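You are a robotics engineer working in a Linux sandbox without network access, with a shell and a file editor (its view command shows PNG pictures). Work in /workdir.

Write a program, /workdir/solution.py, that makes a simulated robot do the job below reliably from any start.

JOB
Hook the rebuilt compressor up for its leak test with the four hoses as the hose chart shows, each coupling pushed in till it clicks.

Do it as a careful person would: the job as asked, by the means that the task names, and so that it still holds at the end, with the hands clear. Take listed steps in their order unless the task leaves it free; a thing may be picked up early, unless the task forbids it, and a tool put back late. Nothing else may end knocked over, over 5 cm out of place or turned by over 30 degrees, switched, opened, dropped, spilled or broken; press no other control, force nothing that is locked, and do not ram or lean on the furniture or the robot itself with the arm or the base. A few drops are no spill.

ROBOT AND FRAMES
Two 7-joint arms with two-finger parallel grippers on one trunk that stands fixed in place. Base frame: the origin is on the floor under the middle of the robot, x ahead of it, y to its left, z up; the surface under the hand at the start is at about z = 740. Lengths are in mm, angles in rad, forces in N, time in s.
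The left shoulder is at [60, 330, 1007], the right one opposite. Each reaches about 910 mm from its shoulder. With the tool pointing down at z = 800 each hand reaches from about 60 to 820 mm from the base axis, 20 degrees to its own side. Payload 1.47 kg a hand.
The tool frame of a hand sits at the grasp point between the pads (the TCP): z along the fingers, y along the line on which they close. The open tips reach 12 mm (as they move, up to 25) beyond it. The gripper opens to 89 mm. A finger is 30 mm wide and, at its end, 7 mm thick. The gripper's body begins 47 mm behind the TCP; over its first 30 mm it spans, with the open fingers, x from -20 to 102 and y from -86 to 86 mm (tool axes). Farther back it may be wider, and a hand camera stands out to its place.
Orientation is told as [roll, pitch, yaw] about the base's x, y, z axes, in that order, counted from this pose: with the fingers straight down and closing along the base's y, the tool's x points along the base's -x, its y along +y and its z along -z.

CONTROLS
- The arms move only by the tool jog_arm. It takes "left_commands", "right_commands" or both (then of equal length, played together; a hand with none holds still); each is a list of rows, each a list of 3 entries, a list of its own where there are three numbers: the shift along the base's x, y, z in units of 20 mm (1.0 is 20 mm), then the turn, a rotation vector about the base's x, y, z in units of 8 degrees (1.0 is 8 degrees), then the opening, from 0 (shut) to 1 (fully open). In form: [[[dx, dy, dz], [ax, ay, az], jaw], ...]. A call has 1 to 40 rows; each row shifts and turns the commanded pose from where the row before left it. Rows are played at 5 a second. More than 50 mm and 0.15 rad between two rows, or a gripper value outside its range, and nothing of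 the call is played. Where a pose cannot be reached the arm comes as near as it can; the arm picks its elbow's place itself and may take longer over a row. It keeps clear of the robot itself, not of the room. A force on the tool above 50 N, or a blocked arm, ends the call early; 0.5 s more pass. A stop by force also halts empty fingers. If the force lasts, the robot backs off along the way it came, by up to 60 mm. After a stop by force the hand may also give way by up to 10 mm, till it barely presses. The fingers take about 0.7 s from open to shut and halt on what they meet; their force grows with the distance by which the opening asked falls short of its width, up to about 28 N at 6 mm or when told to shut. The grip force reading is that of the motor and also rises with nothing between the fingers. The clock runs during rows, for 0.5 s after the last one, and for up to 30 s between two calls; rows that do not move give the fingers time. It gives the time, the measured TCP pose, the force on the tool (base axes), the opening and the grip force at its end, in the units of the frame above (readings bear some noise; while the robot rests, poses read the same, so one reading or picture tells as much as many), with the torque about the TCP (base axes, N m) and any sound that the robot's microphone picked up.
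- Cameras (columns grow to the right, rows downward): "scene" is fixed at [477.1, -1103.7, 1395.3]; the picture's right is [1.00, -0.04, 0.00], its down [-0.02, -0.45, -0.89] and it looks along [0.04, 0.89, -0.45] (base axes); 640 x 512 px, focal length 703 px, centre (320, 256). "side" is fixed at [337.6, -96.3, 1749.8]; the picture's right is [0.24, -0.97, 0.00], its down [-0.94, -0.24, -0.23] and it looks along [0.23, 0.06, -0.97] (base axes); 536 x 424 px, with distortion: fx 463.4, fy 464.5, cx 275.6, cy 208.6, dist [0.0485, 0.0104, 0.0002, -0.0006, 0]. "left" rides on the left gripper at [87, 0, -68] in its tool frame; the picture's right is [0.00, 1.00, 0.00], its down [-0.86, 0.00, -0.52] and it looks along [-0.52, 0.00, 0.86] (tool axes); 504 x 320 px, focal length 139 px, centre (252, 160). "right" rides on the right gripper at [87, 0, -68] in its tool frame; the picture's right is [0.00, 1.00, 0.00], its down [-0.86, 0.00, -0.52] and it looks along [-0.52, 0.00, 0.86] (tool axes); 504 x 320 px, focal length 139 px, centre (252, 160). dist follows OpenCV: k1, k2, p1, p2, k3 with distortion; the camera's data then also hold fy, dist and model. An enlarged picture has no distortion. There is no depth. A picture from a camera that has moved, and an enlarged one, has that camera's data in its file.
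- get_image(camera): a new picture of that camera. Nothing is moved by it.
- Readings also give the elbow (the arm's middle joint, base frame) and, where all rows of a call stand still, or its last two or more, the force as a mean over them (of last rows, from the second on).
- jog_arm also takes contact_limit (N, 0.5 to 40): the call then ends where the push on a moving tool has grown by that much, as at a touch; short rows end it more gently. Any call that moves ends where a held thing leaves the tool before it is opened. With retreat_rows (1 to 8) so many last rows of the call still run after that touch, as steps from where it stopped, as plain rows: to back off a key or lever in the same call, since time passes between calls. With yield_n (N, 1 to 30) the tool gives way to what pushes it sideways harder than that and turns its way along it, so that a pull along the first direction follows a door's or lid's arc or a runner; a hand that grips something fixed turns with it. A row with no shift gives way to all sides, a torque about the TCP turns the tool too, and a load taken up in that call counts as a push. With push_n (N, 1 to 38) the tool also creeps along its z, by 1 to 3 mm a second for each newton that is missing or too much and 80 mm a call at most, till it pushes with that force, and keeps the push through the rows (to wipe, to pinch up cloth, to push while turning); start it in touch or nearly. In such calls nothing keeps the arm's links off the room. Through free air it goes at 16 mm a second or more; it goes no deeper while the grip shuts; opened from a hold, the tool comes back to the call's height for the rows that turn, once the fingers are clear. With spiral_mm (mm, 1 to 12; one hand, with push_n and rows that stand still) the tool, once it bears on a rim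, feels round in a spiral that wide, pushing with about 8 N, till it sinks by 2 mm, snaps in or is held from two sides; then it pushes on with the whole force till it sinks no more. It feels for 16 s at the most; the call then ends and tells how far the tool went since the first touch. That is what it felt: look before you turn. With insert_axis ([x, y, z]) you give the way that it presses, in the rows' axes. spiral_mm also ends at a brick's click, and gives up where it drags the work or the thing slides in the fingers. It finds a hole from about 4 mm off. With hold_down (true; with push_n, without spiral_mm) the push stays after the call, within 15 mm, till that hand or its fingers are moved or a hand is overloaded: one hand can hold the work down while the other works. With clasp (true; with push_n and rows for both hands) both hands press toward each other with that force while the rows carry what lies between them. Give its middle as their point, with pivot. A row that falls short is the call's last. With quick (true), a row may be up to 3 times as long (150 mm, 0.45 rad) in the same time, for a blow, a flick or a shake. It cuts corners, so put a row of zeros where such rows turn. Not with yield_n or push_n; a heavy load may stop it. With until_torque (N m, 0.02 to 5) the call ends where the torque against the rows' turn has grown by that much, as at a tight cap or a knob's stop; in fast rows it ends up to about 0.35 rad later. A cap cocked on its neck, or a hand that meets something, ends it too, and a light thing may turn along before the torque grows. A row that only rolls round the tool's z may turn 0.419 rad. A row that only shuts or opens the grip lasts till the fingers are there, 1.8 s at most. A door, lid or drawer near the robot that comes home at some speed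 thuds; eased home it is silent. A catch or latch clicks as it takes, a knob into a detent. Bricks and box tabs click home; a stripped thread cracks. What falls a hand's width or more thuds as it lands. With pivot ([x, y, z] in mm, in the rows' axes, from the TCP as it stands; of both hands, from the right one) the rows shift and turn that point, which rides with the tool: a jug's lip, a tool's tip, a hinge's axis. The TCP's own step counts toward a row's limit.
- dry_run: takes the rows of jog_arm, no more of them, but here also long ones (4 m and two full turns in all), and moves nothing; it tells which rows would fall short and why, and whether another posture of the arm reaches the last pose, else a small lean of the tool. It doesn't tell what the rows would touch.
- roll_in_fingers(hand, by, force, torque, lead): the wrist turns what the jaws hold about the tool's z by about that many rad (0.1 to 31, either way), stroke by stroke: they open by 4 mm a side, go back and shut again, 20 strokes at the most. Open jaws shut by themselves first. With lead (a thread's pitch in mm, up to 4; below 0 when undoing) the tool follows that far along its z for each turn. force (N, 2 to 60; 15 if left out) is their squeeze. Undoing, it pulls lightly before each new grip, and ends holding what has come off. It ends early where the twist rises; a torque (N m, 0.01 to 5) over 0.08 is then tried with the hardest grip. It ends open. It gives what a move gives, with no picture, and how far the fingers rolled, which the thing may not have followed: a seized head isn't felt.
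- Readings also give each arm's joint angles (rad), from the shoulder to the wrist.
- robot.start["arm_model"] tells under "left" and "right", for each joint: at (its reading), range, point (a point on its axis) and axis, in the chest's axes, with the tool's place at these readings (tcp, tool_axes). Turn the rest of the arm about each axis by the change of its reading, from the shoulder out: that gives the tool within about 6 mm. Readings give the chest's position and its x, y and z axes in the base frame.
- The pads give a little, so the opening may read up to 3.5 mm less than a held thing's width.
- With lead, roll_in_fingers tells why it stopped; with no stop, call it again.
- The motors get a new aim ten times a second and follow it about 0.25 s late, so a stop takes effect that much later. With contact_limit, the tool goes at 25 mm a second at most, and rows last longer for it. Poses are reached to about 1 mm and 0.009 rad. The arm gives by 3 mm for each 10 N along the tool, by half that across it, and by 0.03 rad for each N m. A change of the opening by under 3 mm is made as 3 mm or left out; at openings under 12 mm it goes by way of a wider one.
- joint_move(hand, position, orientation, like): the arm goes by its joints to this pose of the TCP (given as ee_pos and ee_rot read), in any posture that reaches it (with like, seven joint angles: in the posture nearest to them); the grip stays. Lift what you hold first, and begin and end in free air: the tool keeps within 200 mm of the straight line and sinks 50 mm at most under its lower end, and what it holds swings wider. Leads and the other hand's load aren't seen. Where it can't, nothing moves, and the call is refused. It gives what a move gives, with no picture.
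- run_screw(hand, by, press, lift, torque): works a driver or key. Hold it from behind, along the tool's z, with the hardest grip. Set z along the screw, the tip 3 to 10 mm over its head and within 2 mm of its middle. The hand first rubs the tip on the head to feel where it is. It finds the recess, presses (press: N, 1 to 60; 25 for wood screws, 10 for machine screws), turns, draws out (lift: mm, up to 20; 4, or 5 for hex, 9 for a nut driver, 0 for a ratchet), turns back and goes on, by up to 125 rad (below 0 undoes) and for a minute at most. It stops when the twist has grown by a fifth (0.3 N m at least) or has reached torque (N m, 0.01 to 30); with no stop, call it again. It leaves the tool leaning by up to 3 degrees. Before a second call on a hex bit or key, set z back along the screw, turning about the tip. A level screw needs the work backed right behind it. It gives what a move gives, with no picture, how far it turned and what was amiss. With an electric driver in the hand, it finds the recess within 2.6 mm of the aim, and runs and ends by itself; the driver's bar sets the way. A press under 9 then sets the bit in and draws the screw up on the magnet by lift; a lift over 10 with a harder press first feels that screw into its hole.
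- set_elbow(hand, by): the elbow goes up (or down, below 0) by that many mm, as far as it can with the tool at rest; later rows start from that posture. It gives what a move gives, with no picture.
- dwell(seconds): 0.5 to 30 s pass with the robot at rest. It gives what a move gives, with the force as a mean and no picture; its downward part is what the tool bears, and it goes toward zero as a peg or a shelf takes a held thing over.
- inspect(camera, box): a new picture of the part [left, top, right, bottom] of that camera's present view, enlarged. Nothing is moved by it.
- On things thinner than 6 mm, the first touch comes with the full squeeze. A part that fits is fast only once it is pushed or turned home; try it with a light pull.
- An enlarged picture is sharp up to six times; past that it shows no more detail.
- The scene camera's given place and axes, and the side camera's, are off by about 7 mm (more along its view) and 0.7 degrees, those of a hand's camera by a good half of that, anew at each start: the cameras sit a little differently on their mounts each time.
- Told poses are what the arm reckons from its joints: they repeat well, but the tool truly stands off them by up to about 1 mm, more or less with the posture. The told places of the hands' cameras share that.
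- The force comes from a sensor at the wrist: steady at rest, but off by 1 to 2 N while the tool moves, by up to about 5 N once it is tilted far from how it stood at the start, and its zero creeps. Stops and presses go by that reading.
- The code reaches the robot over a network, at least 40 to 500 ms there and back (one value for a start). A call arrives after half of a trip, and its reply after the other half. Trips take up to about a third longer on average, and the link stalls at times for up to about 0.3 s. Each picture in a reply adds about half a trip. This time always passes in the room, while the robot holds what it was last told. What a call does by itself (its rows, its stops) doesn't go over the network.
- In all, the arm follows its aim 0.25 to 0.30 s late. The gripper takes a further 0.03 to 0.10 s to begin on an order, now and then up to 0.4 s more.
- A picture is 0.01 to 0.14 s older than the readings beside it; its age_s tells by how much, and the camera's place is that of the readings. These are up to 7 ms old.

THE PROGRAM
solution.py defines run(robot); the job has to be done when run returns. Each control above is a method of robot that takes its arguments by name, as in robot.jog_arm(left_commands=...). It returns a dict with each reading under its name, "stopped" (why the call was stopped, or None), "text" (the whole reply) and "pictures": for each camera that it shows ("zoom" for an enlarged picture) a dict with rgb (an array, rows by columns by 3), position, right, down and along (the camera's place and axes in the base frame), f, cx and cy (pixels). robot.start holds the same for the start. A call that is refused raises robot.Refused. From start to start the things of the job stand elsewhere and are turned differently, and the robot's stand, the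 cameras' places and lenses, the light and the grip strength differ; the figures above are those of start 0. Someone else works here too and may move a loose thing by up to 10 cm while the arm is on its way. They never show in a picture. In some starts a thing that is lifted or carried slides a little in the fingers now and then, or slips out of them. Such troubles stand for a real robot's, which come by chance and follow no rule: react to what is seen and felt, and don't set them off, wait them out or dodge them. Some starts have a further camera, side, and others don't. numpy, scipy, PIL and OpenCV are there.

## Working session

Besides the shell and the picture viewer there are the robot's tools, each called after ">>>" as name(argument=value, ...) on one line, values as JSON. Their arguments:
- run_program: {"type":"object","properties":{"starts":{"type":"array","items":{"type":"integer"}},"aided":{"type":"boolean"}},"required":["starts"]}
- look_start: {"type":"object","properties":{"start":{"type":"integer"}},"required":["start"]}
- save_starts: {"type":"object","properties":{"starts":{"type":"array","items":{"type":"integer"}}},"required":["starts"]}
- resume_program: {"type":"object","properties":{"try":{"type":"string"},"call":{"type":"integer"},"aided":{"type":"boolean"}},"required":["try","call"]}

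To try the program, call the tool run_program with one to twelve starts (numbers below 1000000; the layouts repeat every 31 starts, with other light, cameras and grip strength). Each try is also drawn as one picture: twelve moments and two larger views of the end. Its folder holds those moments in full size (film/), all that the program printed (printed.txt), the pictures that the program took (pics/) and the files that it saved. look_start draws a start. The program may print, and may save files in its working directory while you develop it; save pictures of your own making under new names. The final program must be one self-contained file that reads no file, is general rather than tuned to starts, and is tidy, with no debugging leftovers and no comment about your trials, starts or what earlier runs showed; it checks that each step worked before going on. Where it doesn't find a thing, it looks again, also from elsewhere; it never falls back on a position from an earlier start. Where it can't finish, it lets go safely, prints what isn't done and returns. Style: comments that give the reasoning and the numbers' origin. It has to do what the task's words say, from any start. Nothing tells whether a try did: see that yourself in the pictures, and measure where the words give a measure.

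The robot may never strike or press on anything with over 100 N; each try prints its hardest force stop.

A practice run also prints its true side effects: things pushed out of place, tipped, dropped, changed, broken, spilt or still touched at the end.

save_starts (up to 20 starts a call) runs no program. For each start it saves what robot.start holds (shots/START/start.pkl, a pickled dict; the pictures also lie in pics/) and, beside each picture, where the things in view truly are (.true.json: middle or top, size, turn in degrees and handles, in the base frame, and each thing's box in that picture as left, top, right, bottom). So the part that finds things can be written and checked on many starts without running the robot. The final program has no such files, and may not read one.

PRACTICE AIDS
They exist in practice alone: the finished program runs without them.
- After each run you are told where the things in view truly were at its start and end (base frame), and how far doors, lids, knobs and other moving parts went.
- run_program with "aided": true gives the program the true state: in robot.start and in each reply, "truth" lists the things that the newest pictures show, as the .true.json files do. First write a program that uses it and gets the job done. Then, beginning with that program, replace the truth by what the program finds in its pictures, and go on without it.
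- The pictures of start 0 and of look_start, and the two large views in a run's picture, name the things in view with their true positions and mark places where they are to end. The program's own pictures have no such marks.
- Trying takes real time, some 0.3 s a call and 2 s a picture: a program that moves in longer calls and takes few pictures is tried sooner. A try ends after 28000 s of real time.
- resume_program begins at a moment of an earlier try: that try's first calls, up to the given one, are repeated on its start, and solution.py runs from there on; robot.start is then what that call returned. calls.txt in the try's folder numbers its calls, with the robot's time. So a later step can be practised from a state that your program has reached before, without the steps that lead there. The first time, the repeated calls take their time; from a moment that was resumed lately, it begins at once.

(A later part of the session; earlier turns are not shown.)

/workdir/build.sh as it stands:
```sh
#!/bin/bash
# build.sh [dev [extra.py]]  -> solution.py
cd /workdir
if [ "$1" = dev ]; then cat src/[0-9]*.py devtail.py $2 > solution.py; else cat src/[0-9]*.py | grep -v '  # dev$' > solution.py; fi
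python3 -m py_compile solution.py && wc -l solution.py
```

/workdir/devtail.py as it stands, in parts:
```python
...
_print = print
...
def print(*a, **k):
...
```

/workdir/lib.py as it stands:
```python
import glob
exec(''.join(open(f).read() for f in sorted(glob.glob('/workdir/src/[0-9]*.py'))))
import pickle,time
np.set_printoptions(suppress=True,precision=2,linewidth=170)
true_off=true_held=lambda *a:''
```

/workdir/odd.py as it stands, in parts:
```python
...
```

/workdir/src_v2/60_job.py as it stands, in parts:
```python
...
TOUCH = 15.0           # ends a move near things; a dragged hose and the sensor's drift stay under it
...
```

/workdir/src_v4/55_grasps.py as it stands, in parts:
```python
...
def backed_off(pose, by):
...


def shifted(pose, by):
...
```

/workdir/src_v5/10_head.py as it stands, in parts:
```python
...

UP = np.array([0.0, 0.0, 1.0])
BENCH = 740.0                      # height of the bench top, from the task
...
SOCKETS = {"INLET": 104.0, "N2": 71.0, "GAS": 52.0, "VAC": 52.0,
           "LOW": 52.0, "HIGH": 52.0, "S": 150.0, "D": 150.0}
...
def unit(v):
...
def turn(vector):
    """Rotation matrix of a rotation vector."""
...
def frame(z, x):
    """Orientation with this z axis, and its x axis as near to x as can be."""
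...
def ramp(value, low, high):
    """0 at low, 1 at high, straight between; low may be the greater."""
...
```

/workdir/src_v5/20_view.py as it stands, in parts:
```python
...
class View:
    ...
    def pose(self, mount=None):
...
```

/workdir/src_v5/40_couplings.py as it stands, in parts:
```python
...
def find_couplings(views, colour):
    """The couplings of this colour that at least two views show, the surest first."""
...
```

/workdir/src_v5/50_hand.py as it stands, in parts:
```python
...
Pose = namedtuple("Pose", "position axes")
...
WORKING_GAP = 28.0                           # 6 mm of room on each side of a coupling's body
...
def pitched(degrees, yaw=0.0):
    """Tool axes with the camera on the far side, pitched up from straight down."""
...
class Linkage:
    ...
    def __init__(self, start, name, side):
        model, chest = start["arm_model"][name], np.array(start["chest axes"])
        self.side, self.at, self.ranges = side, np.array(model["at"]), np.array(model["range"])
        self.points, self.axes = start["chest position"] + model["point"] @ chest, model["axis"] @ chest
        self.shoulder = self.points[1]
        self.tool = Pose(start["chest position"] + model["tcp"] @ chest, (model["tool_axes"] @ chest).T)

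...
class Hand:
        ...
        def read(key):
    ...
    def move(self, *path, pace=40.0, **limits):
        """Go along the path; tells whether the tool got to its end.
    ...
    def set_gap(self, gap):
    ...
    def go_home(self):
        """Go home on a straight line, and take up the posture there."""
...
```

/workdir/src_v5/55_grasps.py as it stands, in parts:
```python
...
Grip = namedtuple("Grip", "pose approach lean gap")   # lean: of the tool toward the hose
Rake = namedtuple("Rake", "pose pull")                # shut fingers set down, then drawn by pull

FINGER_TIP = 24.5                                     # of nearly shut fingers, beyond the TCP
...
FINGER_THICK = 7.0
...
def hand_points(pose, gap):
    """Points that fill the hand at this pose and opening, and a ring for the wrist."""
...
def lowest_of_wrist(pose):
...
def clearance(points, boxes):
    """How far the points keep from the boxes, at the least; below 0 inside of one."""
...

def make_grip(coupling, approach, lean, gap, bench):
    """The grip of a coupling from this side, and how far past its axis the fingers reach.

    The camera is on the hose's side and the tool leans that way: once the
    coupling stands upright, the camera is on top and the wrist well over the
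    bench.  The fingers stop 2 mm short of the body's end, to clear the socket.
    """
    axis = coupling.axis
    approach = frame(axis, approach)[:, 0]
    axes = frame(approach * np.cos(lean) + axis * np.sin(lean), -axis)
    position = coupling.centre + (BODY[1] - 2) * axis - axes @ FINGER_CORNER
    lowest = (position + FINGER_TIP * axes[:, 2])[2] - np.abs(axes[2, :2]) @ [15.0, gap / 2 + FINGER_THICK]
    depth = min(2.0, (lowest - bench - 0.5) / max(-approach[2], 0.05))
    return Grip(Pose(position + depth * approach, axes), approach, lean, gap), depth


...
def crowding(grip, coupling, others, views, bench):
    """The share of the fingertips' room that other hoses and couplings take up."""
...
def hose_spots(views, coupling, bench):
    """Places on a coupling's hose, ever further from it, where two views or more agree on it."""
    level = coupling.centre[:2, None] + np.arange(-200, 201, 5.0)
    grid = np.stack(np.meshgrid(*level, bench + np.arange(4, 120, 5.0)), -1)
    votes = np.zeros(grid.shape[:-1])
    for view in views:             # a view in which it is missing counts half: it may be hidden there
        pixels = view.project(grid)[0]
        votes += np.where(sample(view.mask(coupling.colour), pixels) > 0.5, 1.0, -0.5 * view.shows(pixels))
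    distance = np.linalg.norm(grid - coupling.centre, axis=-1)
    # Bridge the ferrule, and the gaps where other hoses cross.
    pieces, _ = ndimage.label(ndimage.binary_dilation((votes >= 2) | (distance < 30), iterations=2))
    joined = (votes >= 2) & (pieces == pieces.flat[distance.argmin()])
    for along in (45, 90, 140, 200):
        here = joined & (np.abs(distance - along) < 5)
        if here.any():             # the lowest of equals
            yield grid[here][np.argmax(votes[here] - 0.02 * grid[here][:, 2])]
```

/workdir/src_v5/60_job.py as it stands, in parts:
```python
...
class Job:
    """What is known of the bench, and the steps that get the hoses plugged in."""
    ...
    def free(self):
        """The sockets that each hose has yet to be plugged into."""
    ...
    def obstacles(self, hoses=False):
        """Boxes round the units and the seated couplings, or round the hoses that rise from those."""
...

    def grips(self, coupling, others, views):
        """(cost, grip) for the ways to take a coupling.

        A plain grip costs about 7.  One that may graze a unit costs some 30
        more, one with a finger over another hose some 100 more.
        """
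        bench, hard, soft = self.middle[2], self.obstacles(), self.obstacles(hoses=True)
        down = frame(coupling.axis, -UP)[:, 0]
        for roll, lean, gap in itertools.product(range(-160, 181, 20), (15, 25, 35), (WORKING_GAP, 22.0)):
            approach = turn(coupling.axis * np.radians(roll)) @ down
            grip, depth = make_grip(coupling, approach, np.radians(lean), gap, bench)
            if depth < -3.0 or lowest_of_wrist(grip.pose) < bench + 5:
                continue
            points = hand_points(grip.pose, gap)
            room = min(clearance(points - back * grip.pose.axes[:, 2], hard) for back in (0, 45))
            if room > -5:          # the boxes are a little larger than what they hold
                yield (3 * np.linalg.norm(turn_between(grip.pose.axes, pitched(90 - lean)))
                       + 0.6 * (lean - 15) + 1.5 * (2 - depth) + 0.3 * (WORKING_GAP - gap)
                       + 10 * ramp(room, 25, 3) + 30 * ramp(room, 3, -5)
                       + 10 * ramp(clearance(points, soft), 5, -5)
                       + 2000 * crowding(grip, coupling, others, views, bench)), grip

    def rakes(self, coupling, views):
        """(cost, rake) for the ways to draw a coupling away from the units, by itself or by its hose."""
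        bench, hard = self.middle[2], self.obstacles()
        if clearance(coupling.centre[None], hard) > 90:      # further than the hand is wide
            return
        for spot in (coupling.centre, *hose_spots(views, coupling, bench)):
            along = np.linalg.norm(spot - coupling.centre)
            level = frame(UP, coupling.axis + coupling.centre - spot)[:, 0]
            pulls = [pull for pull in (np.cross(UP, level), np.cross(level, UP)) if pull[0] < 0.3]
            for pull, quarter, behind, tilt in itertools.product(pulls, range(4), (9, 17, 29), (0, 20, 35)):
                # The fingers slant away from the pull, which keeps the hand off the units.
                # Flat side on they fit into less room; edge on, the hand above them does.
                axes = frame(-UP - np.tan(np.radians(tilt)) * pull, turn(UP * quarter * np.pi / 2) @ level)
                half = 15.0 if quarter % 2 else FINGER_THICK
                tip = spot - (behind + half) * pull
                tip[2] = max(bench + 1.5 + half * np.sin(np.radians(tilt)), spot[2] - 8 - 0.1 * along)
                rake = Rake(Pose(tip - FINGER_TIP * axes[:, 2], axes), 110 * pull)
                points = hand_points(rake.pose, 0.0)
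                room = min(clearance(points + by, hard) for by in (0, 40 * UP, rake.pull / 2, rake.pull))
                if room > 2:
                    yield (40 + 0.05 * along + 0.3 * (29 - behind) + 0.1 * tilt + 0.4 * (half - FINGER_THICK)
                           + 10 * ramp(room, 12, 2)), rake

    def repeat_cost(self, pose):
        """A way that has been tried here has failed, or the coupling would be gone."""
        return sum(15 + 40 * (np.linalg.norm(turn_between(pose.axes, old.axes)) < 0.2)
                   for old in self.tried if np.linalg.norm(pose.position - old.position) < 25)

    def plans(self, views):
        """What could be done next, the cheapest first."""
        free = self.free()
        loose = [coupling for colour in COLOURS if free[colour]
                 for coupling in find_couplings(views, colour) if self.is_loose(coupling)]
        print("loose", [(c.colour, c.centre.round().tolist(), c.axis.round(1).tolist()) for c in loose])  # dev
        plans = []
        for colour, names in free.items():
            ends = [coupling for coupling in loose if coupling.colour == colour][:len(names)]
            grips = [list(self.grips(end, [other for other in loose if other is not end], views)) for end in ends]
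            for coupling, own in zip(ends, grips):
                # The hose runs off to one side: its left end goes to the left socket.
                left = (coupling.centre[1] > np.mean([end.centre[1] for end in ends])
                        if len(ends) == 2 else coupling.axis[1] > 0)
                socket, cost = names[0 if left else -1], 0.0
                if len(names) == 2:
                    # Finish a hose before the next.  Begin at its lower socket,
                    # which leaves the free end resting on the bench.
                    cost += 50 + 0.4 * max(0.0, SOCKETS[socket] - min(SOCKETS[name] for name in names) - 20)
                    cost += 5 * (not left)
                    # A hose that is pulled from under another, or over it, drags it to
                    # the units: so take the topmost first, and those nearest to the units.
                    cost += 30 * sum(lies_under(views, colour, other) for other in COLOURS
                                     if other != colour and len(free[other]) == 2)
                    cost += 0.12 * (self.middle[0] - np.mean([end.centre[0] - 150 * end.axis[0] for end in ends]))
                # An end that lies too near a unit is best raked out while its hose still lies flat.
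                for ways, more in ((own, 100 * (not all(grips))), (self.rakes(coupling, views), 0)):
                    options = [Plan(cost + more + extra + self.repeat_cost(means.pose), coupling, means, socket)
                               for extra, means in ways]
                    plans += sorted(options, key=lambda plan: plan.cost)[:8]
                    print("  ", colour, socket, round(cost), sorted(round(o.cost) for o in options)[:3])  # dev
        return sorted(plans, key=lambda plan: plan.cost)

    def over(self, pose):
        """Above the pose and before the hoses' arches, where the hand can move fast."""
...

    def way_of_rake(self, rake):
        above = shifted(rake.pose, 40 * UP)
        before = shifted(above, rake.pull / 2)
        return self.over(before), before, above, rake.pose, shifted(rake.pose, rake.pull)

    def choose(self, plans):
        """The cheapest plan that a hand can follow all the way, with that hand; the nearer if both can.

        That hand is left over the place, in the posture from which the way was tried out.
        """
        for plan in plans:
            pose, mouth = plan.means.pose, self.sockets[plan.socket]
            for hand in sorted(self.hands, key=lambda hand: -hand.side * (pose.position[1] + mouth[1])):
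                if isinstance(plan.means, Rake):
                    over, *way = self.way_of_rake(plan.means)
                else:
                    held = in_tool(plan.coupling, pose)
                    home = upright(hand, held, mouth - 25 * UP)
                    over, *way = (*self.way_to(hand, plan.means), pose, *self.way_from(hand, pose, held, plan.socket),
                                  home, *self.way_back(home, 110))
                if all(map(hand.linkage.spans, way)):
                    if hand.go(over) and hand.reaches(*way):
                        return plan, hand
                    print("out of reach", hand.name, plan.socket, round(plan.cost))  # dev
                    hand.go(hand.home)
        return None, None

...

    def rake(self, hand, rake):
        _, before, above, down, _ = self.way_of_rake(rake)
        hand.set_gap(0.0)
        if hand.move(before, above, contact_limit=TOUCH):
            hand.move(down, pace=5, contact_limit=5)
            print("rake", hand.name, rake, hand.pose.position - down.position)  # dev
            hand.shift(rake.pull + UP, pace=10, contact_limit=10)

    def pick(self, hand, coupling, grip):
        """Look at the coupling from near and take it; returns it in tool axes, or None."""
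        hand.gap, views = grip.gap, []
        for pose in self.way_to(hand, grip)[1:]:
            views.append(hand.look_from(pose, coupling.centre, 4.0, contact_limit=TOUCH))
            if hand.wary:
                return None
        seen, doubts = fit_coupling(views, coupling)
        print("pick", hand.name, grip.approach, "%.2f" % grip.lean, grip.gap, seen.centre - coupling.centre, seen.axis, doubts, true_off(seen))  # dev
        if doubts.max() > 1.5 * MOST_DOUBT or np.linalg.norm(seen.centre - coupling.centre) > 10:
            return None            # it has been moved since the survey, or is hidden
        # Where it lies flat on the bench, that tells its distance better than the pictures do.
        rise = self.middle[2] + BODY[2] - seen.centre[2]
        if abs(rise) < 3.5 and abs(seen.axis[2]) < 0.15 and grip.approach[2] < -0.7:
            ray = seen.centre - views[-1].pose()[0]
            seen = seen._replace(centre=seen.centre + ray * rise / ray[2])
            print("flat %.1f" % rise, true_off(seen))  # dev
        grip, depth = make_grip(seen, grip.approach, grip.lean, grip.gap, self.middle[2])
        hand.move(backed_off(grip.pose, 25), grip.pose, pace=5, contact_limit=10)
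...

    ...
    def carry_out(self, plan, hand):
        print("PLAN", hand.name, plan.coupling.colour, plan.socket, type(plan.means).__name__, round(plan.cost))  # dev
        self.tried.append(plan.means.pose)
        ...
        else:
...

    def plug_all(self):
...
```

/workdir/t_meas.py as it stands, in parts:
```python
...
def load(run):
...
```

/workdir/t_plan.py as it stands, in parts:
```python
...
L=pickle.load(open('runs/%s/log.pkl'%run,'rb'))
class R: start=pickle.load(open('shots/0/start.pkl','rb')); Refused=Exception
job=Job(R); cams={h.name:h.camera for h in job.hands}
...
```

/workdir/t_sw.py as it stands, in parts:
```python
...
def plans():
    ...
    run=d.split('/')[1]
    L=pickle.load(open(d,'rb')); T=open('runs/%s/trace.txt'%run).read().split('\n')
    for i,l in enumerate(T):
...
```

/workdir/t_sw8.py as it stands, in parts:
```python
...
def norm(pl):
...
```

```bash
cd /workdir && python3 - <<'E'
import re
p='src/55_grasps.py'; s=open(p).read()
s=s.replace('''Rake = namedtuple("Rake", "pose pull")                # shut fingers set down, then drawn by pull''','''Rake = namedtuple("Rake", "pose pull gap")            # fingers set down, shut and drawn by pull''')
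s=s.replace("def make_grip(coupling, approach, lean, gap, bench):","def make_grip(coupling, approach, lean, gap, bench, deepest=2.0):")
s=s.replace("depth = min(2.0, (lowest","depth = min(deepest, (lowest")
open(p,'w').write(s)
p='src/60_job.py'; s=open(p).read()
s=s.replace("def grips(self, coupling, others, views):","def grips(self, coupling, others, views, leans=(15, 25, 35), deepest=2.0):")
s=s.replace("range(-160, 181, 20), (15, 25, 35), (WORKING_GAP, 22.0))","range(-160, 181, 20), leans, (WORKING_GAP, 22.0))")
s=s.replace("np.radians(lean), gap, bench)\n            if depth < -3.0 or","np.radians(lean), gap, bench, deepest)\n            if depth < deepest - 5 or")
s=s.replace("""pitched(90 - lean)))
                       + 0.6 * (lean - 15) + 1.5 * (2 - depth) + 0.3""","""pitched(72)))
                       + 0.6 * max(lean - 15, 0) + 1.5 * (deepest - depth) + 0.3""")
old=s[s.index("    def rakes(self"):s.index("    def repeat_cost")]
new='''    def rakes(self, coupling, spots):
        """(cost, rake) for the ways to draw a coupling away from the units with shut fingers behind it."""
        bench, hard = self.middle[2], self.obstacles()
        if clearance(coupling.centre[None], hard) > 90:      # further than the hand is wide
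            return
        for spot in spots:
            along = np.linalg.norm(spot - coupling.centre)
            level = frame(UP, coupling.axis + coupling.centre - spot)[:, 0]
            pulls = [pull for pull in (np.cross(UP, level), np.cross(level, UP)) if pull[0] < 0.3]
            for pull, quarter, behind, tilt in itertools.product(pulls, range(4), (9, 17, 29), (0, 20, 35)):
                # The fingers slant away from the pull, which keeps the hand off the units.
                # Flat side on they fit into less room; edge on, the hand above them does.
                axes = frame(-UP - np.tan(np.radians(tilt)) * pull, turn(UP * quarter * np.pi / 2) @ level)
                half = 15.0 if quarter % 2 else FINGER_THICK
                tip = spot - (behind + half) * pull
                tip[2] = max(bench + 1.5 + half * np.sin(np.radians(tilt)), spot[2] - 8 - 0.1 * along)
                rake = Rake(Pose(tip - FINGER_TIP * axes[:, 2], axes), 110 * pull, 0.0)
                room = self.room_for(rake)
                if room > 2:
                    yield (40 + 0.05 * along + 0.3 * (29 - behind) + 0.1 * tilt + 0.4 * (half - FINGER_THICK)
                           + 10 * ramp(room, 12, 2)), rake

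    def tugs(self, coupling, spots, others, views):
        """(cost, rake) for the ways to pinch a coupling or its hose and lay it down on the open bench.

        The tool leans away from its camera, which then needs no room beside the fingers.
        """
        pull = self.middle + [-190, np.clip(coupling.centre[1] - self.middle[1], -320, 280), 10] - coupling.centre
        if pull[0] > 0 or np.linalg.norm(pull) < 60:
            return
        for spot, way in itertools.product(spots, (1, -1)):
            piece = coupling._replace(centre=spot, axis=way * unit(coupling.axis + coupling.centre - spot))
            for cost, grip in self.grips(piece, others, views, leans=(-25, -50), deepest=7.0):
                rake = Rake(grip.pose, pull, grip.gap)
                if self.room_for(rake) > -5:
                    yield 42 + cost + 0.1 * np.linalg.norm(spot - coupling.centre), rake

    def room_for(self, rake):
        """How far the hand keeps from the units as it comes down and as it draws."""
        points, hard, level = hand_points(rake.pose, rake.gap), self.obstacles(), rake.pull * [1, 1, 0]
        return min(clearance(points + by, hard) for by in (-45 * rake.pose.axes[:, 2], 0, level / 4, level / 2, level))

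'''
s=s.replace(old,new)
old=s[s.index("            grips = [list(self.grips(end"):s.index("                # The hose runs off")]
new='''            others = [[other for other in loose if other is not end] for end in ends]
            grips = [list(self.grips(end, rest, views)) for end, rest in zip(ends, others)]
            for coupling, rest, own in zip(ends, others, grips):
'''
s=s.replace(old,new)
s=s.replace('''                for ways, more in ((own, 100 * (not all(grips))), (self.rakes(coupling, views), 0)):
''','''                spots = [coupling.centre, *hose_spots(views, coupling, self.middle[2])]
                for ways, more in ((own, 100 * (not all(grips))), (self.rakes(coupling, spots), 0),
                                   (self.tugs(coupling, spots, rest, views), 0)):
''')
old=s[s.index("    def way_of_rake"):s.index("    def choose")]
new='''    def way_of_rake(self, rake):
        """In from the side that it draws to, down along the fingers, and out."""
        above = backed_off(rake.pose, 45)
        before = shifted(above, rake.pull * [0.5, 0.5, 0])
        return self.over(before), before, above, rake.pose, shifted(rake.pose, rake.pull)

'''
s=s.replace(old,new)
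old=s[s.index("    def rake(self, hand"):s.index("    def pick(")]
new='''    def rake(self, hand, rake):
        _, before, above, down, _ = self.way_of_rake(rake)
        hand.set_gap(rake.gap)
        if hand.move(before, above, contact_limit=TOUCH):
            hand.move(down, pace=5, contact_limit=5)
            hand.set_gap(0.0)
            print("rake", hand.name, rake, hand.pose.position - down.position, hand.width)  # dev
            hand.move(shifted(hand.pose, rake.pull * [1, 1, 0] + UP), shifted(hand.pose, rake.pull + UP),
                      pace=10, contact_limit=10)

'''
s=s.replace(old,new)
s=s.replace('''type(plan.means).__name__, round(plan.cost))  # dev''','''type(plan.means).__name__ + "Tug" * (plan.means.gap > 0 and isinstance(plan.means, Rake)), round(plan.cost))  # dev''')
open(p,'w').write(s)
E
python3 t_plan.py 019_start38 480 496 INLET,VAC,N2,GAS,LOW,HIGH,D | cut -c1-230;  python3 t_plan.py 019_start38 56 71 "" | cut -c1-150 | grep -v "^loose"
```

```text
loose [('blue', [680.0, -187.0, 752.0], [-0.6, -0.7, -0.4])]
   blue S 0 []
   blue S 0 []
   blue S 0 [65, 92, 94]
4 views 2.235931873321533
65 blue S Rake [ 665.5  -178.5   772.22] [ 0.38 -0.45 -0.81] [-0.82 -0.57 -0.07] (array([-144.53,   -0.  ,   -1.33]), 22.0)
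92 blue S Rake [ 710.92 -291.05  767.34] [-0.24  0.78 -0.58] [-0.17  0.56  0.81] (array([-144.53,   -0.  ,   -1.33]), 22.0)
94 blue S Rake [ 710.92 -291.05  767.34] [-0.24  0.78 -0.58] [-0.17  0.56  0.81] (array([-144.53,   -0.  ,   -1.33]), 28.0)
blue [[715.0, -212.0, 744.0], [705.0, -272.0, 744.0]]
[ 725.26 -176.12  890.73]
   yellow INLET 90 [125, 135]
   yellow INLET 90 []
   yellow INLET 90 []
   yellow VAC 82 [371, 467]
   yellow VAC 82 []
   yellow VAC 82 []
   green N2 92 [131, 133]
   green N2 92 [139, 139, 140]
   green N2 92 [150, 155, 160]
   green GAS 97 [105, 107]
   green GAS 97 [137, 137, 139]
   green GAS 97 [144, 144, 144]
   blue LOW 61 [237, 314]
   blue LOW 61 [101, 101, 103]
   blue LOW 61 []
   blue S 97 [114, 116]
   blue S 97 [139, 141, 141]
   blue S 97 [152, 154, 158]
   red HIGH 75 [84, 86]
   red HIGH 75 []
   red HIGH 75 []
   red D 111 [117, 119, 131]
   red D 111 []
   red D 111 []
4 views 7.5984296798706055
84 red HIGH Grip [558.41 284.54 768.52] [ 0.04  0.27 -0.96] [-0.13 -0.95 -0.27] (array([ 0.  ,  0.01, -1.  ]), np.float64(0.2617993877991494), 28.0)
86 red HIGH Grip [558.41 284.54 768.52] [ 0.04  0.27 -0.96] [-0.13 -0.95 -0.27] (array([ 0.  ,  0.01, -1.  ]), np.float64(0.2617993877991494), 22.0)
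101 blue LOW Rake [592.74 439.54 766.4 ] [ 0.  0. -1.] [-0.35  0.94  0.  ] (array([-103.04,  -38.49,    0.  ]), 0.0)
101 blue LOW Rake [592.74 439.54 766.4 ] [ 0.  0. -1.] [ 0.35 -0.94  0.  ] (array([-103.04,  -38.49,    0.  ]), 0.0)
103 blue LOW Rake [584.89 436.61 767.32] [ 0.32  0.12 -0.94] [-0.35  0.94 -0.  ] (array([-103.04,  -38.49,    0.  ]), 0.0)
103 blue LOW Rake [584.89 436.61 767.32] [ 0.32  0.12 -0.94] [ 0.35 -0.94 -0.  ] (array([-103.04,  -38.49,    0.  ]), 0.0)
104 blue LOW Rake [611.94 396.53 766.4 ] [ 0.  0. -1.] [-0.41  0.91  0.  ] (array([-100.57,  -44.55,    0.  ]), 0.0)
104 blue LOW Rake [611.94 396.53 766.4 ] [ 0.  0. -1.] [ 0.41 -0.91  0.  ] (array([-100.57,  -44.55,    0.  ]), 0.0)
red [[555.0, 251.0, 744.0], [545.0, 206.0, 744.0], [535.0, 156.0, 744.0], [520.0, 96.0, 744.0]]
blue [[579.0, 382.0, 744.0], [594.0, 342.0, 744.0], [609.0, 292.0, 744.0], [624.0, 237.0, 744.0]]
green [[615.0, -25.0, 744.0], [615.0, 20.0, 744.0], [620.0, 70.0, 744.0], [630.0, 130.0, 744.0]]
blue [[677.0, -11.0, 744.0], [667.0, 34.0, 744.0], [657.0, 84.0, 744.0], [647.0, 149.0, 744.0]]
red [[472.0, -170.0, 744.0], [477.0, -125.0, 744.0], [492.0, -75.0, 744.0], [507.0, -20.0, 744.0]]
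yellow [[533.0, 364.0, 744.0], [523.0, 319.0, 744.0], [513.0, 269.0, 744.0], [508.0, 209.0, 744.0]]
green [[651.0, 314.0, 744.0], [641.0, 269.0, 744.0], [636.0, 224.0, 749.0]]
yellow [[469.0, -81.0, 744.0], [474.0, -36.0, 744.0], [479.0, 14.0, 744.0], [494.0, 74.0, 744.0]]
[ 725.26 -176.12  890.73]
```

```bash
cd /workdir && cat > t_tug.py <<'E'
exec(open('t_plan.py').read().split("t=time.time()")[0])
c=find_couplings(views,'blue')[0]; print(c)
hard=job.obstacles(); bench=740.4
for way in (1,-1):
  piece=c._replace(axis=way*c.axis)
  down=frame(piece.axis,-UP)[:,0]
  for roll,lean,gap in itertools.product(range(-60,61,20),(-10,-25,-40,-55),(22.,)):
    g,d=make_grip(piece,turn(piece.axis*np.radians(roll))@down,np.radians(lean),gap,bench,7.)
    pts=hand_points(g.pose,gap)
    rm=[np.maximum(lo-pts,pts-hi).max(1) for lo,hi in hard]; k=np.argmin([r.min() for r in rm]); i=rm[k].argmin()
    if d>0 and lowest_of_wrist(g.pose)>bench+5 and rm[k].min()>-12: print(way,roll,lean,'depth %.1f room %.1f'%(d,rm[k].min()),(pts[i]-g.pose.position)@g.pose.axes,'crowd %.3f'%crowding(g,piece,[],views,bench),g.pose.axes[:,2])
E
python3 t_tug.py 019_start38 480 496 INLET,VAC,N2,GAS,LOW,HIGH,D | cut -c1-200
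```

```text
Coupling(colour='blue', centre=array([ 680.12, -186.92,  751.73]), axis=array([-0.58, -0.71, -0.4 ]))
1 -20 -25 depth 1.8 room -11.2 [ 30.    38.89 -50.  ] crowd 0.000 [ 0.22  0.76 -0.61]
1 0 -25 depth 7.0 room -5.6 [ 10.  65. -36.] crowd 0.000 [ 0.47  0.58 -0.66]
1 0 -40 depth 7.0 room 4.2 [15.  18.  24.5] crowd 0.000 [ 0.56  0.7  -0.44]
1 20 -10 depth 1.8 room 1.4 [15.  18.  24.5] crowd 0.000 [ 0.6   0.2  -0.78]
1 20 -25 depth 1.8 room 6.5 [15.  18.  24.5] crowd 0.000 [ 0.7   0.37 -0.61]
-1 -60 -55 depth 0.3 room -6.7 [-30. -50. -50.] crowd 0.000 [-0.01 -0.81 -0.59]
-1 -40 -25 depth 2.6 room 8.3 [-15.  -18.   24.5] crowd 0.000 [ 0.38 -0.45 -0.81]
-1 -40 -40 depth 5.4 room -8.9 [-30. -50. -50.] crowd 0.000 [ 0.16 -0.59 -0.79]
-1 -20 -10 depth 1.7 room 2.4 [-10. -65. -36.] crowd 0.000 [ 0.39 -0.05 -0.92]
```

```bash
cd /workdir && python3 - <<'E'
p='src/55_grasps.py'; s=open(p).read()
old=s[s.index("    for along in (45, 90, 140, 200):"):]
new='''    spot, heading = coupling.centre, -coupling.axis
    for along in (45, 90, 140, 200):
        # A hose is too stiff to turn by more than 45 degrees from one place to the next.
        ahead = (grid - spot) @ heading > 0.7 * np.linalg.norm(grid - spot, axis=-1)
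        here = joined & ahead & (np.abs(distance - along) < 5)
        if here.any():
            best = grid[here][np.argmax(votes[here] - 0.02 * grid[here][:, 2])]      # the lowest of equals
            spot, heading = best, unit(best - spot)
            yield spot
'''
s=s.replace(old,new); open(p,'w').write(s)
p='src/60_job.py'; s=open(p).read()
s=s.replace("leans=(-25, -50)","leans=(-20, -30, -40, -55)")
open(p,'w').write(s)
E
python3 t_plan.py 019_start38 480 496 INLET,VAC,N2,GAS,LOW,HIGH,D | cut -c1-230; python3 t_plan.py 019_start38 480 540 INLET,VAC,N2,GAS,LOW,HIGH,D | cut -c1-230; grep -n -E "PLAN|loose|!!" runs/017_start20/trace.txt | tail -8 | cut -c1-200
```

```text
loose [('blue', [680.0, -187.0, 752.0], [-0.6, -0.7, -0.4])]
   blue S 0 []
   blue S 0 []
   blue S 0 [56, 59, 63]
4 views 2.3079371452331543
56 blue S Rake [ 667.07 -203.02  766.04] [ 0.56  0.7  -0.44] [0.28 0.35 0.9 ] (array([-144.53,   -0.  ,   -1.33]), 22.0)
59 blue S Rake [ 667.07 -203.02  766.04] [ 0.56  0.7  -0.44] [0.28 0.35 0.9 ] (array([-144.53,   -0.  ,   -1.33]), 28.0)
63 blue S Rake [ 668.77 -177.17  771.37] [ 0.31 -0.5  -0.81] [-0.85 -0.53  0.  ] (array([-144.53,   -0.  ,   -1.33]), 22.0)
64 blue S Rake [ 667.03 -176.75  773.14] [ 0.31 -0.5  -0.81] [-0.85 -0.53  0.  ] (array([-144.53,   -0.  ,   -1.33]), 28.0)
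73 blue S Rake [ 669.88 -199.55  768.32] [ 0.51  0.63 -0.59] [0.37 0.46 0.8 ] (array([-144.53,   -0.  ,   -1.33]), 28.0)
74 blue S Rake [ 669.88 -199.55  768.32] [ 0.51  0.63 -0.59] [0.37 0.46 0.8 ] (array([-144.53,   -0.  ,   -1.33]), 22.0)
blue [[725.0, -172.0, 744.0]]
[ 725.26 -176.12  890.73]
loose [('blue', [679.0, -187.0, 752.0], [-0.6, -0.7, -0.4])]
   blue S 0 []
   blue S 0 []
   blue S 0 [56, 57, 58]
16 views 17.275278091430664
56 blue S Rake [ 666.37 -202.41  767.3 ] [ 0.57  0.67 -0.47] [0.3  0.36 0.88] (array([-143.91,    0.  ,   -2.  ]), 22.0)
57 blue S Rake [ 666.37 -202.41  767.3 ] [ 0.57  0.67 -0.47] [0.3  0.36 0.88] (array([-143.91,    0.  ,   -2.  ]), 28.0)
58 blue S Rake [ 659.04 -197.51  769.77] [ 0.76  0.49 -0.43] [0.15 0.51 0.85] (array([-143.91,    0.  ,   -2.  ]), 22.0)
60 blue S Rake [ 661.88 -193.99  771.91] [ 0.72  0.39 -0.57] [0.28 0.59 0.76] (array([-143.91,    0.  ,   -2.  ]), 22.0)
62 blue S Rake [ 665.14 -190.44  773.28] [ 0.66  0.29 -0.69] [0.4  0.65 0.65] (array([-143.91,    0.  ,   -2.  ]), 22.0)
65 blue S Rake [ 667.28 -176.07  773.54] [ 0.29 -0.52 -0.8 ] [-0.86 -0.51  0.03] (array([-143.91,    0.  ,   -2.  ]), 28.0)
69 blue S Rake [ 668.98 -176.57  771.75] [ 0.29 -0.52 -0.8 ] [-0.86 -0.51  0.03] (array([-143.91,    0.  ,   -2.  ]), 22.0)
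71 blue S Rake [ 669.29 -198.96  769.45] [ 0.51  0.6  -0.62] [0.4  0.47 0.79] (array([-143.91,    0.  ,   -2.  ]), 28.0)
blue [[709.0, -157.0, 759.0], [734.0, -137.0, 794.0], [749.0, -117.0, 844.0]]
[ 725.26 -176.12  890.73]
143:[363] loose [('red', [610.0, -218.0, 748.0], [-0.1, -1.0, 0.0]), ('red', [631.0, 296.0, 749.0], [-0.0, 1.0, 0.1])]
148:[364] PLAN left red HIGH Rake 116
149:[367]    !! jog_arm ['stopped in row 8 (left hand): the force on the tool changed by as much as was asked; the commanded pose now li']
154:[385] loose [('red', [617.0, -209.0, 748.0], [0.1, -1.0, 0.0]), ('red', [517.0, 294.0, 748.0], [-0.2, 1.0, -0.0])]
159:[386] PLAN left red HIGH Grip 72
168:[430] loose [('red', [629.0, -323.0, 749.0], [-0.3, -1.0, 0.0])]
171:[444] loose [('red', [629.0, -323.0, 749.0], [-0.3, -1.0, 0.0])]
174:[470] loose [('red', [629.0, -323.0, 749.0], [-0.3, -1.0, 0.0])]
```

```bash
cd /workdir && cat > mk_resume.py <<'E'
# mk_resume.py RUN PLUGGED,... [extra code file]  -> x_resume.py
import sys,pickle,re,numpy as np
run=sys.argv[1]
T=open('runs/%s/trace.txt'%run).read().split('\n')
soc=[l.split('] ',1)[1] for l in T if "{'" in l and 'INLET' in l and 'yellow' not in l][-1]
mo=[l.split('mounts ',1)[1] for l in T if 'mounts' in l][-1].replace('array','np.array')
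S=pickle.load(open('shots/0/start.pkl','rb'))
am={h:{k:np.array(v).tolist() for k,v in m.items() if k in('at','range','point','axis','tcp','tool_axes')} for h,m in S['arm_model'].items() if h in('left','right')}
open('x_resume.py','w').write('''
def _run(robot):
    robot.start = dict(robot.start)
    _print(sorted(robot.start))
    robot.start.setdefault('arm_model', %r)
    robot.start.setdefault('chest position', [0, 0, 1006.9]); robot.start.setdefault('chest axes', np.eye(3).tolist())
    job = Job(robot)
    job.sockets = {k: np.array(v) for k, v in %s.items()}
    for h, (a, b) in zip(job.hands, %s): h.camera.mount = np.concatenate([a, np.radians(b)])
    job.middle = (job.sockets['VAC'] + job.sockets['LOW']) / 2
    job.middle[2] = np.mean([m[2] - SOCKETS[n] for n, m in job.sockets.items()])
    job.chart = {'yellow': ['INLET', 'VAC'], 'green': ['N2', 'GAS'], 'blue': ['LOW', 'S'], 'red': ['HIGH', 'D']}
    job.plugged = set(%r) - {''}
    for h in job.hands: h.go_home()
    job.plug_all()
    print('All eight' if len(job.plugged) == 8 else 'Not done', job.free())
'''%(am,soc,mo,sys.argv[2].split(',')))
E
python3 mk_resume.py 019_start38 INLET,VAC,N2,GAS,LOW,HIGH,D && ./build.sh dev x_resume.py && sed -n 476,484p runs/019_start38/calls.txt && grep -n "^\[4[12]" runs/017_start20/trace.txt | cut -c1-100
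```

```text
1436 solution.py
476 1068.5 s jog_arm
477 1070.1 s jog_arm
478 1083.1 s jog_arm
479 1085.4 s jog_arm
480 1087.0 s joint_move
481 1089.1 s jog_arm
482 1090.2 s dwell
483 1090.3 s inspect
484 1092.3 s jog_arm
165:[410] push 24.4/-0 22.1/2 20.8/5 20.2/7 17.8/8 16.8/11 16.6/14 16.0/16 11.7/15 [-0.2  0.5 14.9] 
166:[412] eased [-0.37  0.03 11.74] [ 1.6 -1.1  3.6] [-0.07  0.29 -0.04]
167:[416] =====
```

>>> resume_program(try="019_start38", call=480, aided=true)

```text
start 38: the program ran to its end; ended at 1329 s after 95 calls; force stops 0; side effects: none; picture: runs/020_start38/film.png
truly, at the start (base frame, mm): green hose middle [630.0, 147.0, 745.0]; green coupling middle [611.0, -65.0, 748.0], turned 15.0 degrees; green coupling middle [651.0, 358.0, 748.0], turned -158.0 degrees; yellow hose middle [500.0, 144.0, 745.0]; yellow coupling middle [464.0, -121.0, 748.0], turned 8.0 degrees; yellow coupling middle [537.0, 409.0, 748.0], turned -166.0 degrees; blue hose middle [631.0, 190.0, 747.0]; blue coupling middle [559.0, 427.0, 748.0], turned -160.0 degrees; blue coupling middle [688.0, -51.0, 748.0], turned -165.0 degrees; red hose middle [515.0, 42.0, 745.0]; red coupling middle [560.0, 296.0, 748.0], turned -157.0 degrees; red coupling middle [463.0, -210.0, 748.0], turned 8.0 degrees; sight glass middle [575.0, 525.0, 758.0], turned -90.0 degrees
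truly, at the end (base frame, mm): green hose middle [730.0, 215.0, 924.0]; green coupling middle [725.0, 175.0, 804.0], turned -163.0 degrees; green coupling middle [725.0, 270.0, 823.0], turned -143.0 degrees; yellow hose middle [736.0, 249.0, 956.0]; yellow coupling middle [725.0, 125.0, 804.0], turned -168.0 degrees; yellow coupling middle [725.0, 385.0, 856.0], turned -78.0 degrees; blue hose middle [733.0, -36.0, 964.0]; blue coupling middle [725.0, 75.0, 804.0], turned -80.0 degrees; blue coupling middle [725.0, -176.0, 902.0], turned -36.0 degrees; red hose middle [739.0, -87.0, 970.0]; red coupling middle [725.0, 25.0, 804.0], turned -173.0 degrees; red coupling middle [725.0, -224.0, 902.0], turned 33.0 degrees; sight glass middle [575.0, 525.0, 758.0], turned -90.0 degrees; suction cap middle [555.0, -580.0, 748.0], turned 90.0 degrees; high-side valve middle [635.0, 525.0, 766.0], turned -90.0 degrees; high-side gauge middle [710.0, 525.0, 792.0], turned -90.0 degrees
['arm_model', 'chest axes', 'chest position', 'clock', 'left_ee_pos', 'left_ee_rot', 'left_elbow', 'left_ft_force', 'left_grasp_force', 'left_grip_width', 'left_joint angles', 'left_moment', 'pictures', 'right_ee_pos', 'right_ee_rot', 'right_elbow', 'right_ft_force', 'right_grasp_force', 'right_grip_width', 'right_joint angles', 'right_moment', 'stopped', 'text', 'truth']
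[95] All eight {'yellow': [], 'green': [], 'blue': [], 'red': []} steps 2 odd 0
```

```bash
cd /workdir && ls runs | tail -3 && cut -c1-330 runs/020_start38/trace.txt | grep -v "^\[[0-9]*\] go " ; ls runs/020_start38
```

```text
019_start60
019_start61
020_start38
[4] =====
[20] loose [('blue', [681.0, -187.0, 751.0], [-0.6, -0.7, -0.4])]
[20]    blue S 0 []
[20]    blue S 0 []
[20]    blue S 0 [56, 61, 65]
[22] PLAN right blue S RakeTug 56
[26] rake right Rake(pose=Pose(position=array([ 667.51, -203.05,  764.82]), axes=array([[ 0.28,  0.77,  0.57],
       [ 0.34, -0.63,  0.7 ],
       [ 0.9 , -0.  , -0.44]])), pull=array([-145.26,    0.  ,   -0.49]), gap=22.0) [-0.71 -0.15 -0.02] 16.3
[31] =====
[47] loose [('blue', [504.0, -235.0, 754.0], [-0.5, -0.7, -0.4])]
[47]    blue S 0 [4, 4, 5]
[47]    blue S 0 []
[47]    blue S 0 []
[49] PLAN right blue S Grip 4
[55] pick right [ 0.52  0.14 -0.84] 0.26 28.0 [ 0.37 -0.25  0.13] [-0.53 -0.73 -0.43] [0.05 0.05] ERR [ 0.04 -0.47  0.73] tilt 64/63
[57] width 17.7 [ 0.  -1.5 -0.1] [ 0.7   0.08 -0.02] depth 2.0
[60] score 2.49 slide 1.4 tip 0.02
[60] held [-7.22 -0.   20.02] 0.27 seen [-6.26 -0.   21.04] 0.29 hole [-0.31  0.23  0.  ] ERR [ 0.01 -0.19  0.89] tilt 1/2
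[73] push 23.4/0 22.1/2 21.1/5 20.3/8 17.3/9 17.2/11 16.8/15 16.3/17 15.7/21 15.4/24 10.9/23 [-1.  -1.4 23. ] True snapped bent [-0.08  1.95 -0.31] wrist 923 [ 2.42 -1.33 -1.71  2.08 -2.7   1.56  1.82] [ 309.9 -479.  1070.1]
[75] eased [ 0.3  -0.11 10.87] [2.4 3.  3.9] [-0.22  0.01 -0.54]
[95] seated? INLET [-0.19 -0.22 -1.83] [0.28]
[95] seated? VAC [-0.14  0.2  -1.16] [0.48 0.47]
[95] seated? N2 [-0.57 -0.24 -0.27] [0.05 0.07]
[95] seated? GAS [-0.18 -0.43 -0.41] [0.15 0.17 0.13]
[95] seated? LOW [-0.29 -0.29 -0.19] [0.33 0.4 ]
[95] seated? S [-0.23  0.16 -0.76] [0.09]
[95] seated? HIGH [-0.27  0.2  -0.69] [0.21 0.26 0.22]
[95] seated? D [-0.24  0.46 -0.6 ] [0.07]
[95] All eight {'yellow': [], 'green': [], 'blue': [], 'red': []}
calls.txt
film
film.png
log.pkl
pics
printed.txt
solution.py
trace.txt
```

View /workdir/runs/020_start38/film.png

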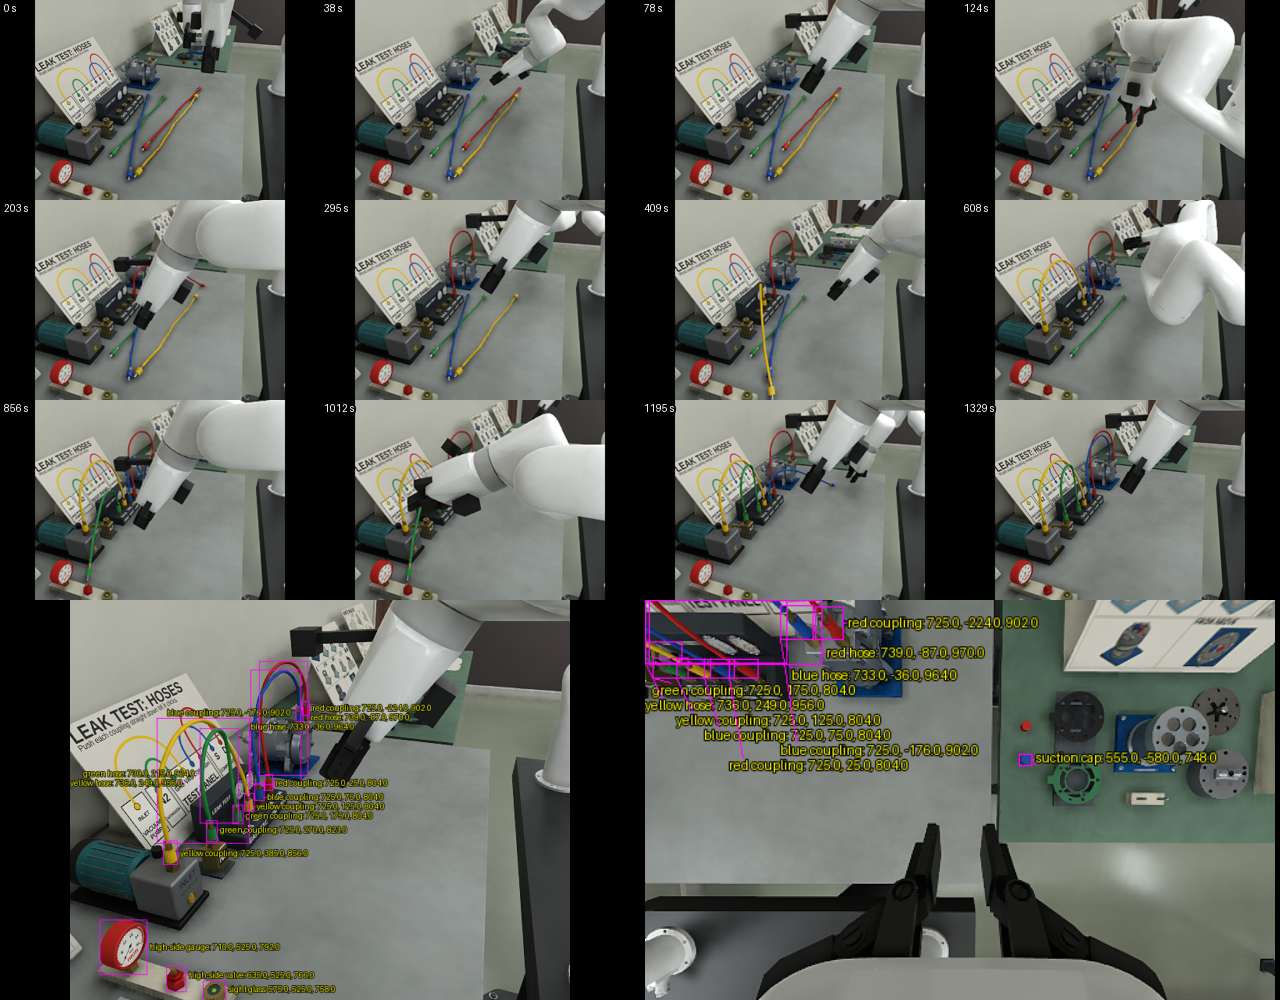

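```bash
cd /workdir; python3 stats.py 019 | cut -c1-220; python3 odd.py 019_start58 019_start32 019_start60 019_start37 019_start59 019_start61 019_start57 019_start34 019_start56 019_start49 | cut -c1-230 | head -120
```

```text
019_start17 [101] shoulder width 10.5 [-0.1 -0.8  0.5] [ 0.3  -0.15 -0.41]
019_start17 [159] shoulder width 10.8 [-0.5  0.6  1.4] [0.75 0.57 0.33]
019_start17 [216] shoulder width 10.5 [-0.1  1.1  0.6] [ 0.1   0.24 -0.18]
019_start17 [272] shoulder width 10.5 [-0.3 -0.3  0.5] [ 0.23  0.51 -0.3 ]
019_start17 [384] shoulder width 10.5 [ 0.4 -1.5  1. ] [-0.3   0.01  0.63]
019_start17 [442] shoulder width 10.8 [1.3 0.3 0.8] [ 0.37  0.56 -0.06]
019_start17 [503] shoulder width 10.5 [ 0.1 -0.4  0.1] [-0.62  0.44 -0.09]
019_start17 [596] shoulder width 11.2 [-0.5  1.2  2.4] [ 0.11 -0.22  0.01]
neg runs/019_start17 [605] pu [2.88, -0.81, -2.32, 2.11, 0.77, -1.38, -0.69]
019_start37 [232] out of reach right LOW 36
019_start58 [167] out of reach left GAS 67
019_start58 [402] out of reach left GAS 56
019_start58 [430] out of reach right GAS 49
snap [16.0, 18.0, 23.0, 28.0, 32.0]
wrist [818.0, 824.4, 850.0, 924.0, 947.0]
eased [[0.1, 0.5, 1.6, 3.2, 4.3], [1.7, 2.6, 3.4, 4.5, 5.0]]
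herr [[-2.0, -1.2, -0.1, 0.8, 2.0], [-2.1, -1.3, -0.2, 0.5, 1.2], [-1.9, -0.8, 0.4, 1.7, 2.6]]
low [954.0, 973.2, 984.0, 987.9, 991.9]
q5 [-3.0, -2.9, -2.8, -2.6, 0.8]
start58    [170] PLAN right green GAS Grip 67
   [176] pick right [ 0.8 0.35 -0.49] 0.26 28.0 [ 0.7 -0.79 3.79] [ 0.21 -0.97 -0.16] [0.03 0.04] ERR [-0.46 0.18 0.91] tilt 80/80
   [178] width 17.6 [ 0.1 -0.1 0.2] [0.91 0.12 0.39] depth 2.0
start58    [252] PLAN right red D Grip 4
   [258] pick right [ 0.53 0.18 -0.83] 0.26 28.0 [ 0.8 -0.96 0.44] [-0.51 -0.73 -0.45] [0.06 0.06] ERR [ 0.23 -0.38 -0.59] tilt 63/62
   [260] width 17.3 [ 0.1 -0.3 0.2] [0.81 0.4 0.62] depth 2.0
   [261] !! ['stopped in row 4: the held thing left the tool; ']
start58    [330] PLAN left green N2 Rake 104
   [333] rake left Rake(pose=Pose(position=array([616.3 , 265.0
start58    [405] PLAN right green GAS Rake 56
   [408] !! ['stopped in row 8: changed by as much as was asked; the commanded pose now l']
   [408] rake right Rake(pose=Pose(position=array([644.04, -31.
start58    [433] PLAN left green GAS Rake 50
   [436] !! ['stopped in row 8: changed by as much as was asked; the commanded pose now li']
   [436] rake left Rake(pose=Pose(position=array([630.64, -80.3
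start32    [214] PLAN right blue S Grip 4
   [220] pick right [ 0.47 0.39 -0.79] 0.26 28.0 [-0.62 -0.06 0.19] [-0.22 -0.81 -0.55] [0.05 0.05] ERR [-0.22 -0.71 1.41] tilt 56/56
   [222] width 16.9 [0.1 0.3 0. ] [-0.19 -0.17 -0.01] depth 2.0
   [223] !! ['stopped in row 2: the held thing left the tool; ']
start32    [339] PLAN right red D Grip 4
   [345] pick right [ 0.56 0.18 -0.81] 0.26 28.0 [-0.73 0.22 0.66] [-0.53 -0.69 -0.49] [0.04 0.04] ERR [-0.01 0.1 1.66] tilt 60/60
   [347] width 17.3 [-0.4 0.5 -0.3] [ 0.52 -0.25 0.51] depth 2.0
   [348] !! ['stopped in row 9: the held thing left the tool; ']
start32    [369] PLAN right red D Grip 4
   [375] pick right [ 0.5 0.19 -0.85] 0.26 28.0 [-0.64 -0.43 -0.58] [-0.45 -0.79 -0.42] [0.04 0.05] ERR [ 0.22 -0.21 1.42] tilt 64/64
   [377] width 16.9 [-0.3 0.8 0. ] [-0.17 -0.41 -0.48] depth 2.0
   [378] !! ['stopped in row 8: the held thing left the tool; ']
start60    [123] PLAN right green GAS Grip 30
   [129] pick right [ 0.39 0.64 -0.66] 0.26 22.0 [-0.2 0.41 1.04] [-0.04 -0.7 -0.71] [0.04 0.05] ERR [-0.14 -0.32 0.23] tilt 44/44
   [130] !! ['stopped in row 9: changed by as much as was asked; the commanded pose now l']
   [131] width 17.2 [ 0.4 -1. -0.2] [-0.16 -4.36 3.4 ] depth 2.0
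   [146] push 24.2/1 22.8/4 21.6/6 19.0/6 18.7/10 18.2/12 17.3/15 17.1/19 16.7/22 11.7/20 [-2. -1.8 20.5] True
start60    [403] PLAN left yellow INLET Rake 132
   [406] rake left Rake(pose=Pose(position=array([520.98, 305.4
start37    [282] PLAN left green N2 Rake 112
   [285] rake left Rake(pose=Pose(position=array([603.69, 229.4
start59    [278] PLAN left blue LOW Rake 108
   [281] !! ['stopped in row 9: changed by as much as was asked; the commanded pose now li']
   [281] rake left Rake(pose=Pose(position=array([616.07, 217.8
start59    [397] PLAN right yellow VAC Grip 94
   [403] pick right [ 0. 0.06 -1. ] 0.26 28.0 [-0.58 0.68 1.96] [-0.03 -1. -0.01] [0.07 0.06] ERR [-0.49 0.97 0.87] tilt 89/90
   [405] width 16.3 [ 0. -0.7 0.3] [0.93 0.66 0.38] depth 0.2
   [415] push 23.8/0 23.8/5 23.9/8 23.9/12 23.9/16 [-2.3 -1.8 15.7] False
   [431] push 24.2/0 21.5/2 20.4/5 17.9/5 17.0/8 16.7/11 15.9/14 14.8/17 11.2/15 [-0.5 -1.1 14.9] True
start56    [354] PLAN left green N2 Rake 112
   [357] rake left Rake(pose=Pose(position=array([608.31, 239.4
start49    [359] PLAN left blue LOW Rake 102
   [362] rake left Rake(pose=Pose(position=array([613.09, 131.5
start49    [384] PLAN right blue S Rake 147
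   [387] !! ['stopped in row 8: changed by as much as was asked; the commanded pose now l']
   [387] rake right Rake(pose=Pose(position=array([ 604.88, -36
```

```bash
cd /workdir && python3 t_plan.py 017_start20 416 430 INLET,VAC,N2,GAS,LOW,HIGH,S | cut -c1-200
```

```text
loose [('red', [629.0, -323.0, 749.0], [-0.3, -1.0, 0.0])]
   red D 0 []
   red D 0 [62, 62]
   red D 0 [54, 55, 55]
4 views 1.6048123836517334
54 red D Rake [ 622.52 -342.15  769.16] [ 0.25  0.77 -0.59] [0.18 0.56 0.81] (array([-143.5 ,   53.92,    0.96]), 28.0)
55 red D Rake [ 622.52 -342.15  769.16] [ 0.25  0.77 -0.59] [0.18 0.56 0.81] (array([-143.5 ,   53.92,    0.96]), 22.0)
55 red D Rake [ 624.72 -335.24  771.1 ] [ 0.19  0.6  -0.78] [0.24 0.74 0.63] (array([-143.5 ,   53.92,    0.96]), 28.0)
57 red D Rake [ 624.72 -335.24  771.1 ] [ 0.19  0.6  -0.78] [0.24 0.74 0.63] (array([-143.5 ,   53.92,    0.96]), 22.0)
60 red D Rake [ 614.84 -339.64  772.02] [ 0.43  0.71 -0.55] [-0.09  0.65  0.76] (array([-143.5 ,   53.92,    0.96]), 22.0)
61 red D Rake [ 616.37 -332.52  773.83] [ 0.44  0.52 -0.73] [0.03 0.81 0.59] (array([-143.5 ,   53.92,    0.96]), 22.0)
62 red D Rake [ 638.11 -326.03  770.57] [ 0.55 -0.17 -0.82] [ 0.78 -0.25  0.57] (array([-104.78,   33.47,    0.  ]), 0.0)
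62 red D Rake [ 638.11 -326.03  770.57] [ 0.55 -0.17 -0.82] [-0.78  0.25 -0.57] (array([-104.78,   33.47,    0.  ]), 0.0)
red [[644.0, -283.0, 744.0], [659.0, -243.0, 744.0]]
[ 675.54 -225.03  890.98]
```

```bash
cd /workdir && python3 - <<'E'
import glob,re,collections
tot=collections.Counter(); sl=collections.Counter()
for f in sorted(glob.glob('runs/01[6-9]_*/trace.txt')):
    T=open(f).read().split('=====')
    out=[]
    for s in T:
        m=re.search(r'pick (\w+) \[(.*?)\] (\S+) (\S+).*?tilt (\d+)/',s); w=re.search(r'width (\S+) .*depth (\S+)',s)
        if not m or not w or float(w[1])<13: continue
        kind='flat' if int(m[5])>78 else 'tilt'
        slip='left the tool' in s
        tot[kind]+=1; sl[kind]+=slip
        if slip: out.append('%s %s w%s d%s %s'%(re.search(r'PLAN \w+ \w+ (\w+)',s)[1],m[5],w[1],w[2],re.search(r'row (\d+): the held',s)[1]))
    if out: print(f[5:-10],out)
print(tot,sl)
E
```

```text
Traceback (most recent call last):
  File "<stdin>", line 12, in <module>
TypeError: 'NoneType' object is not subscriptable
```

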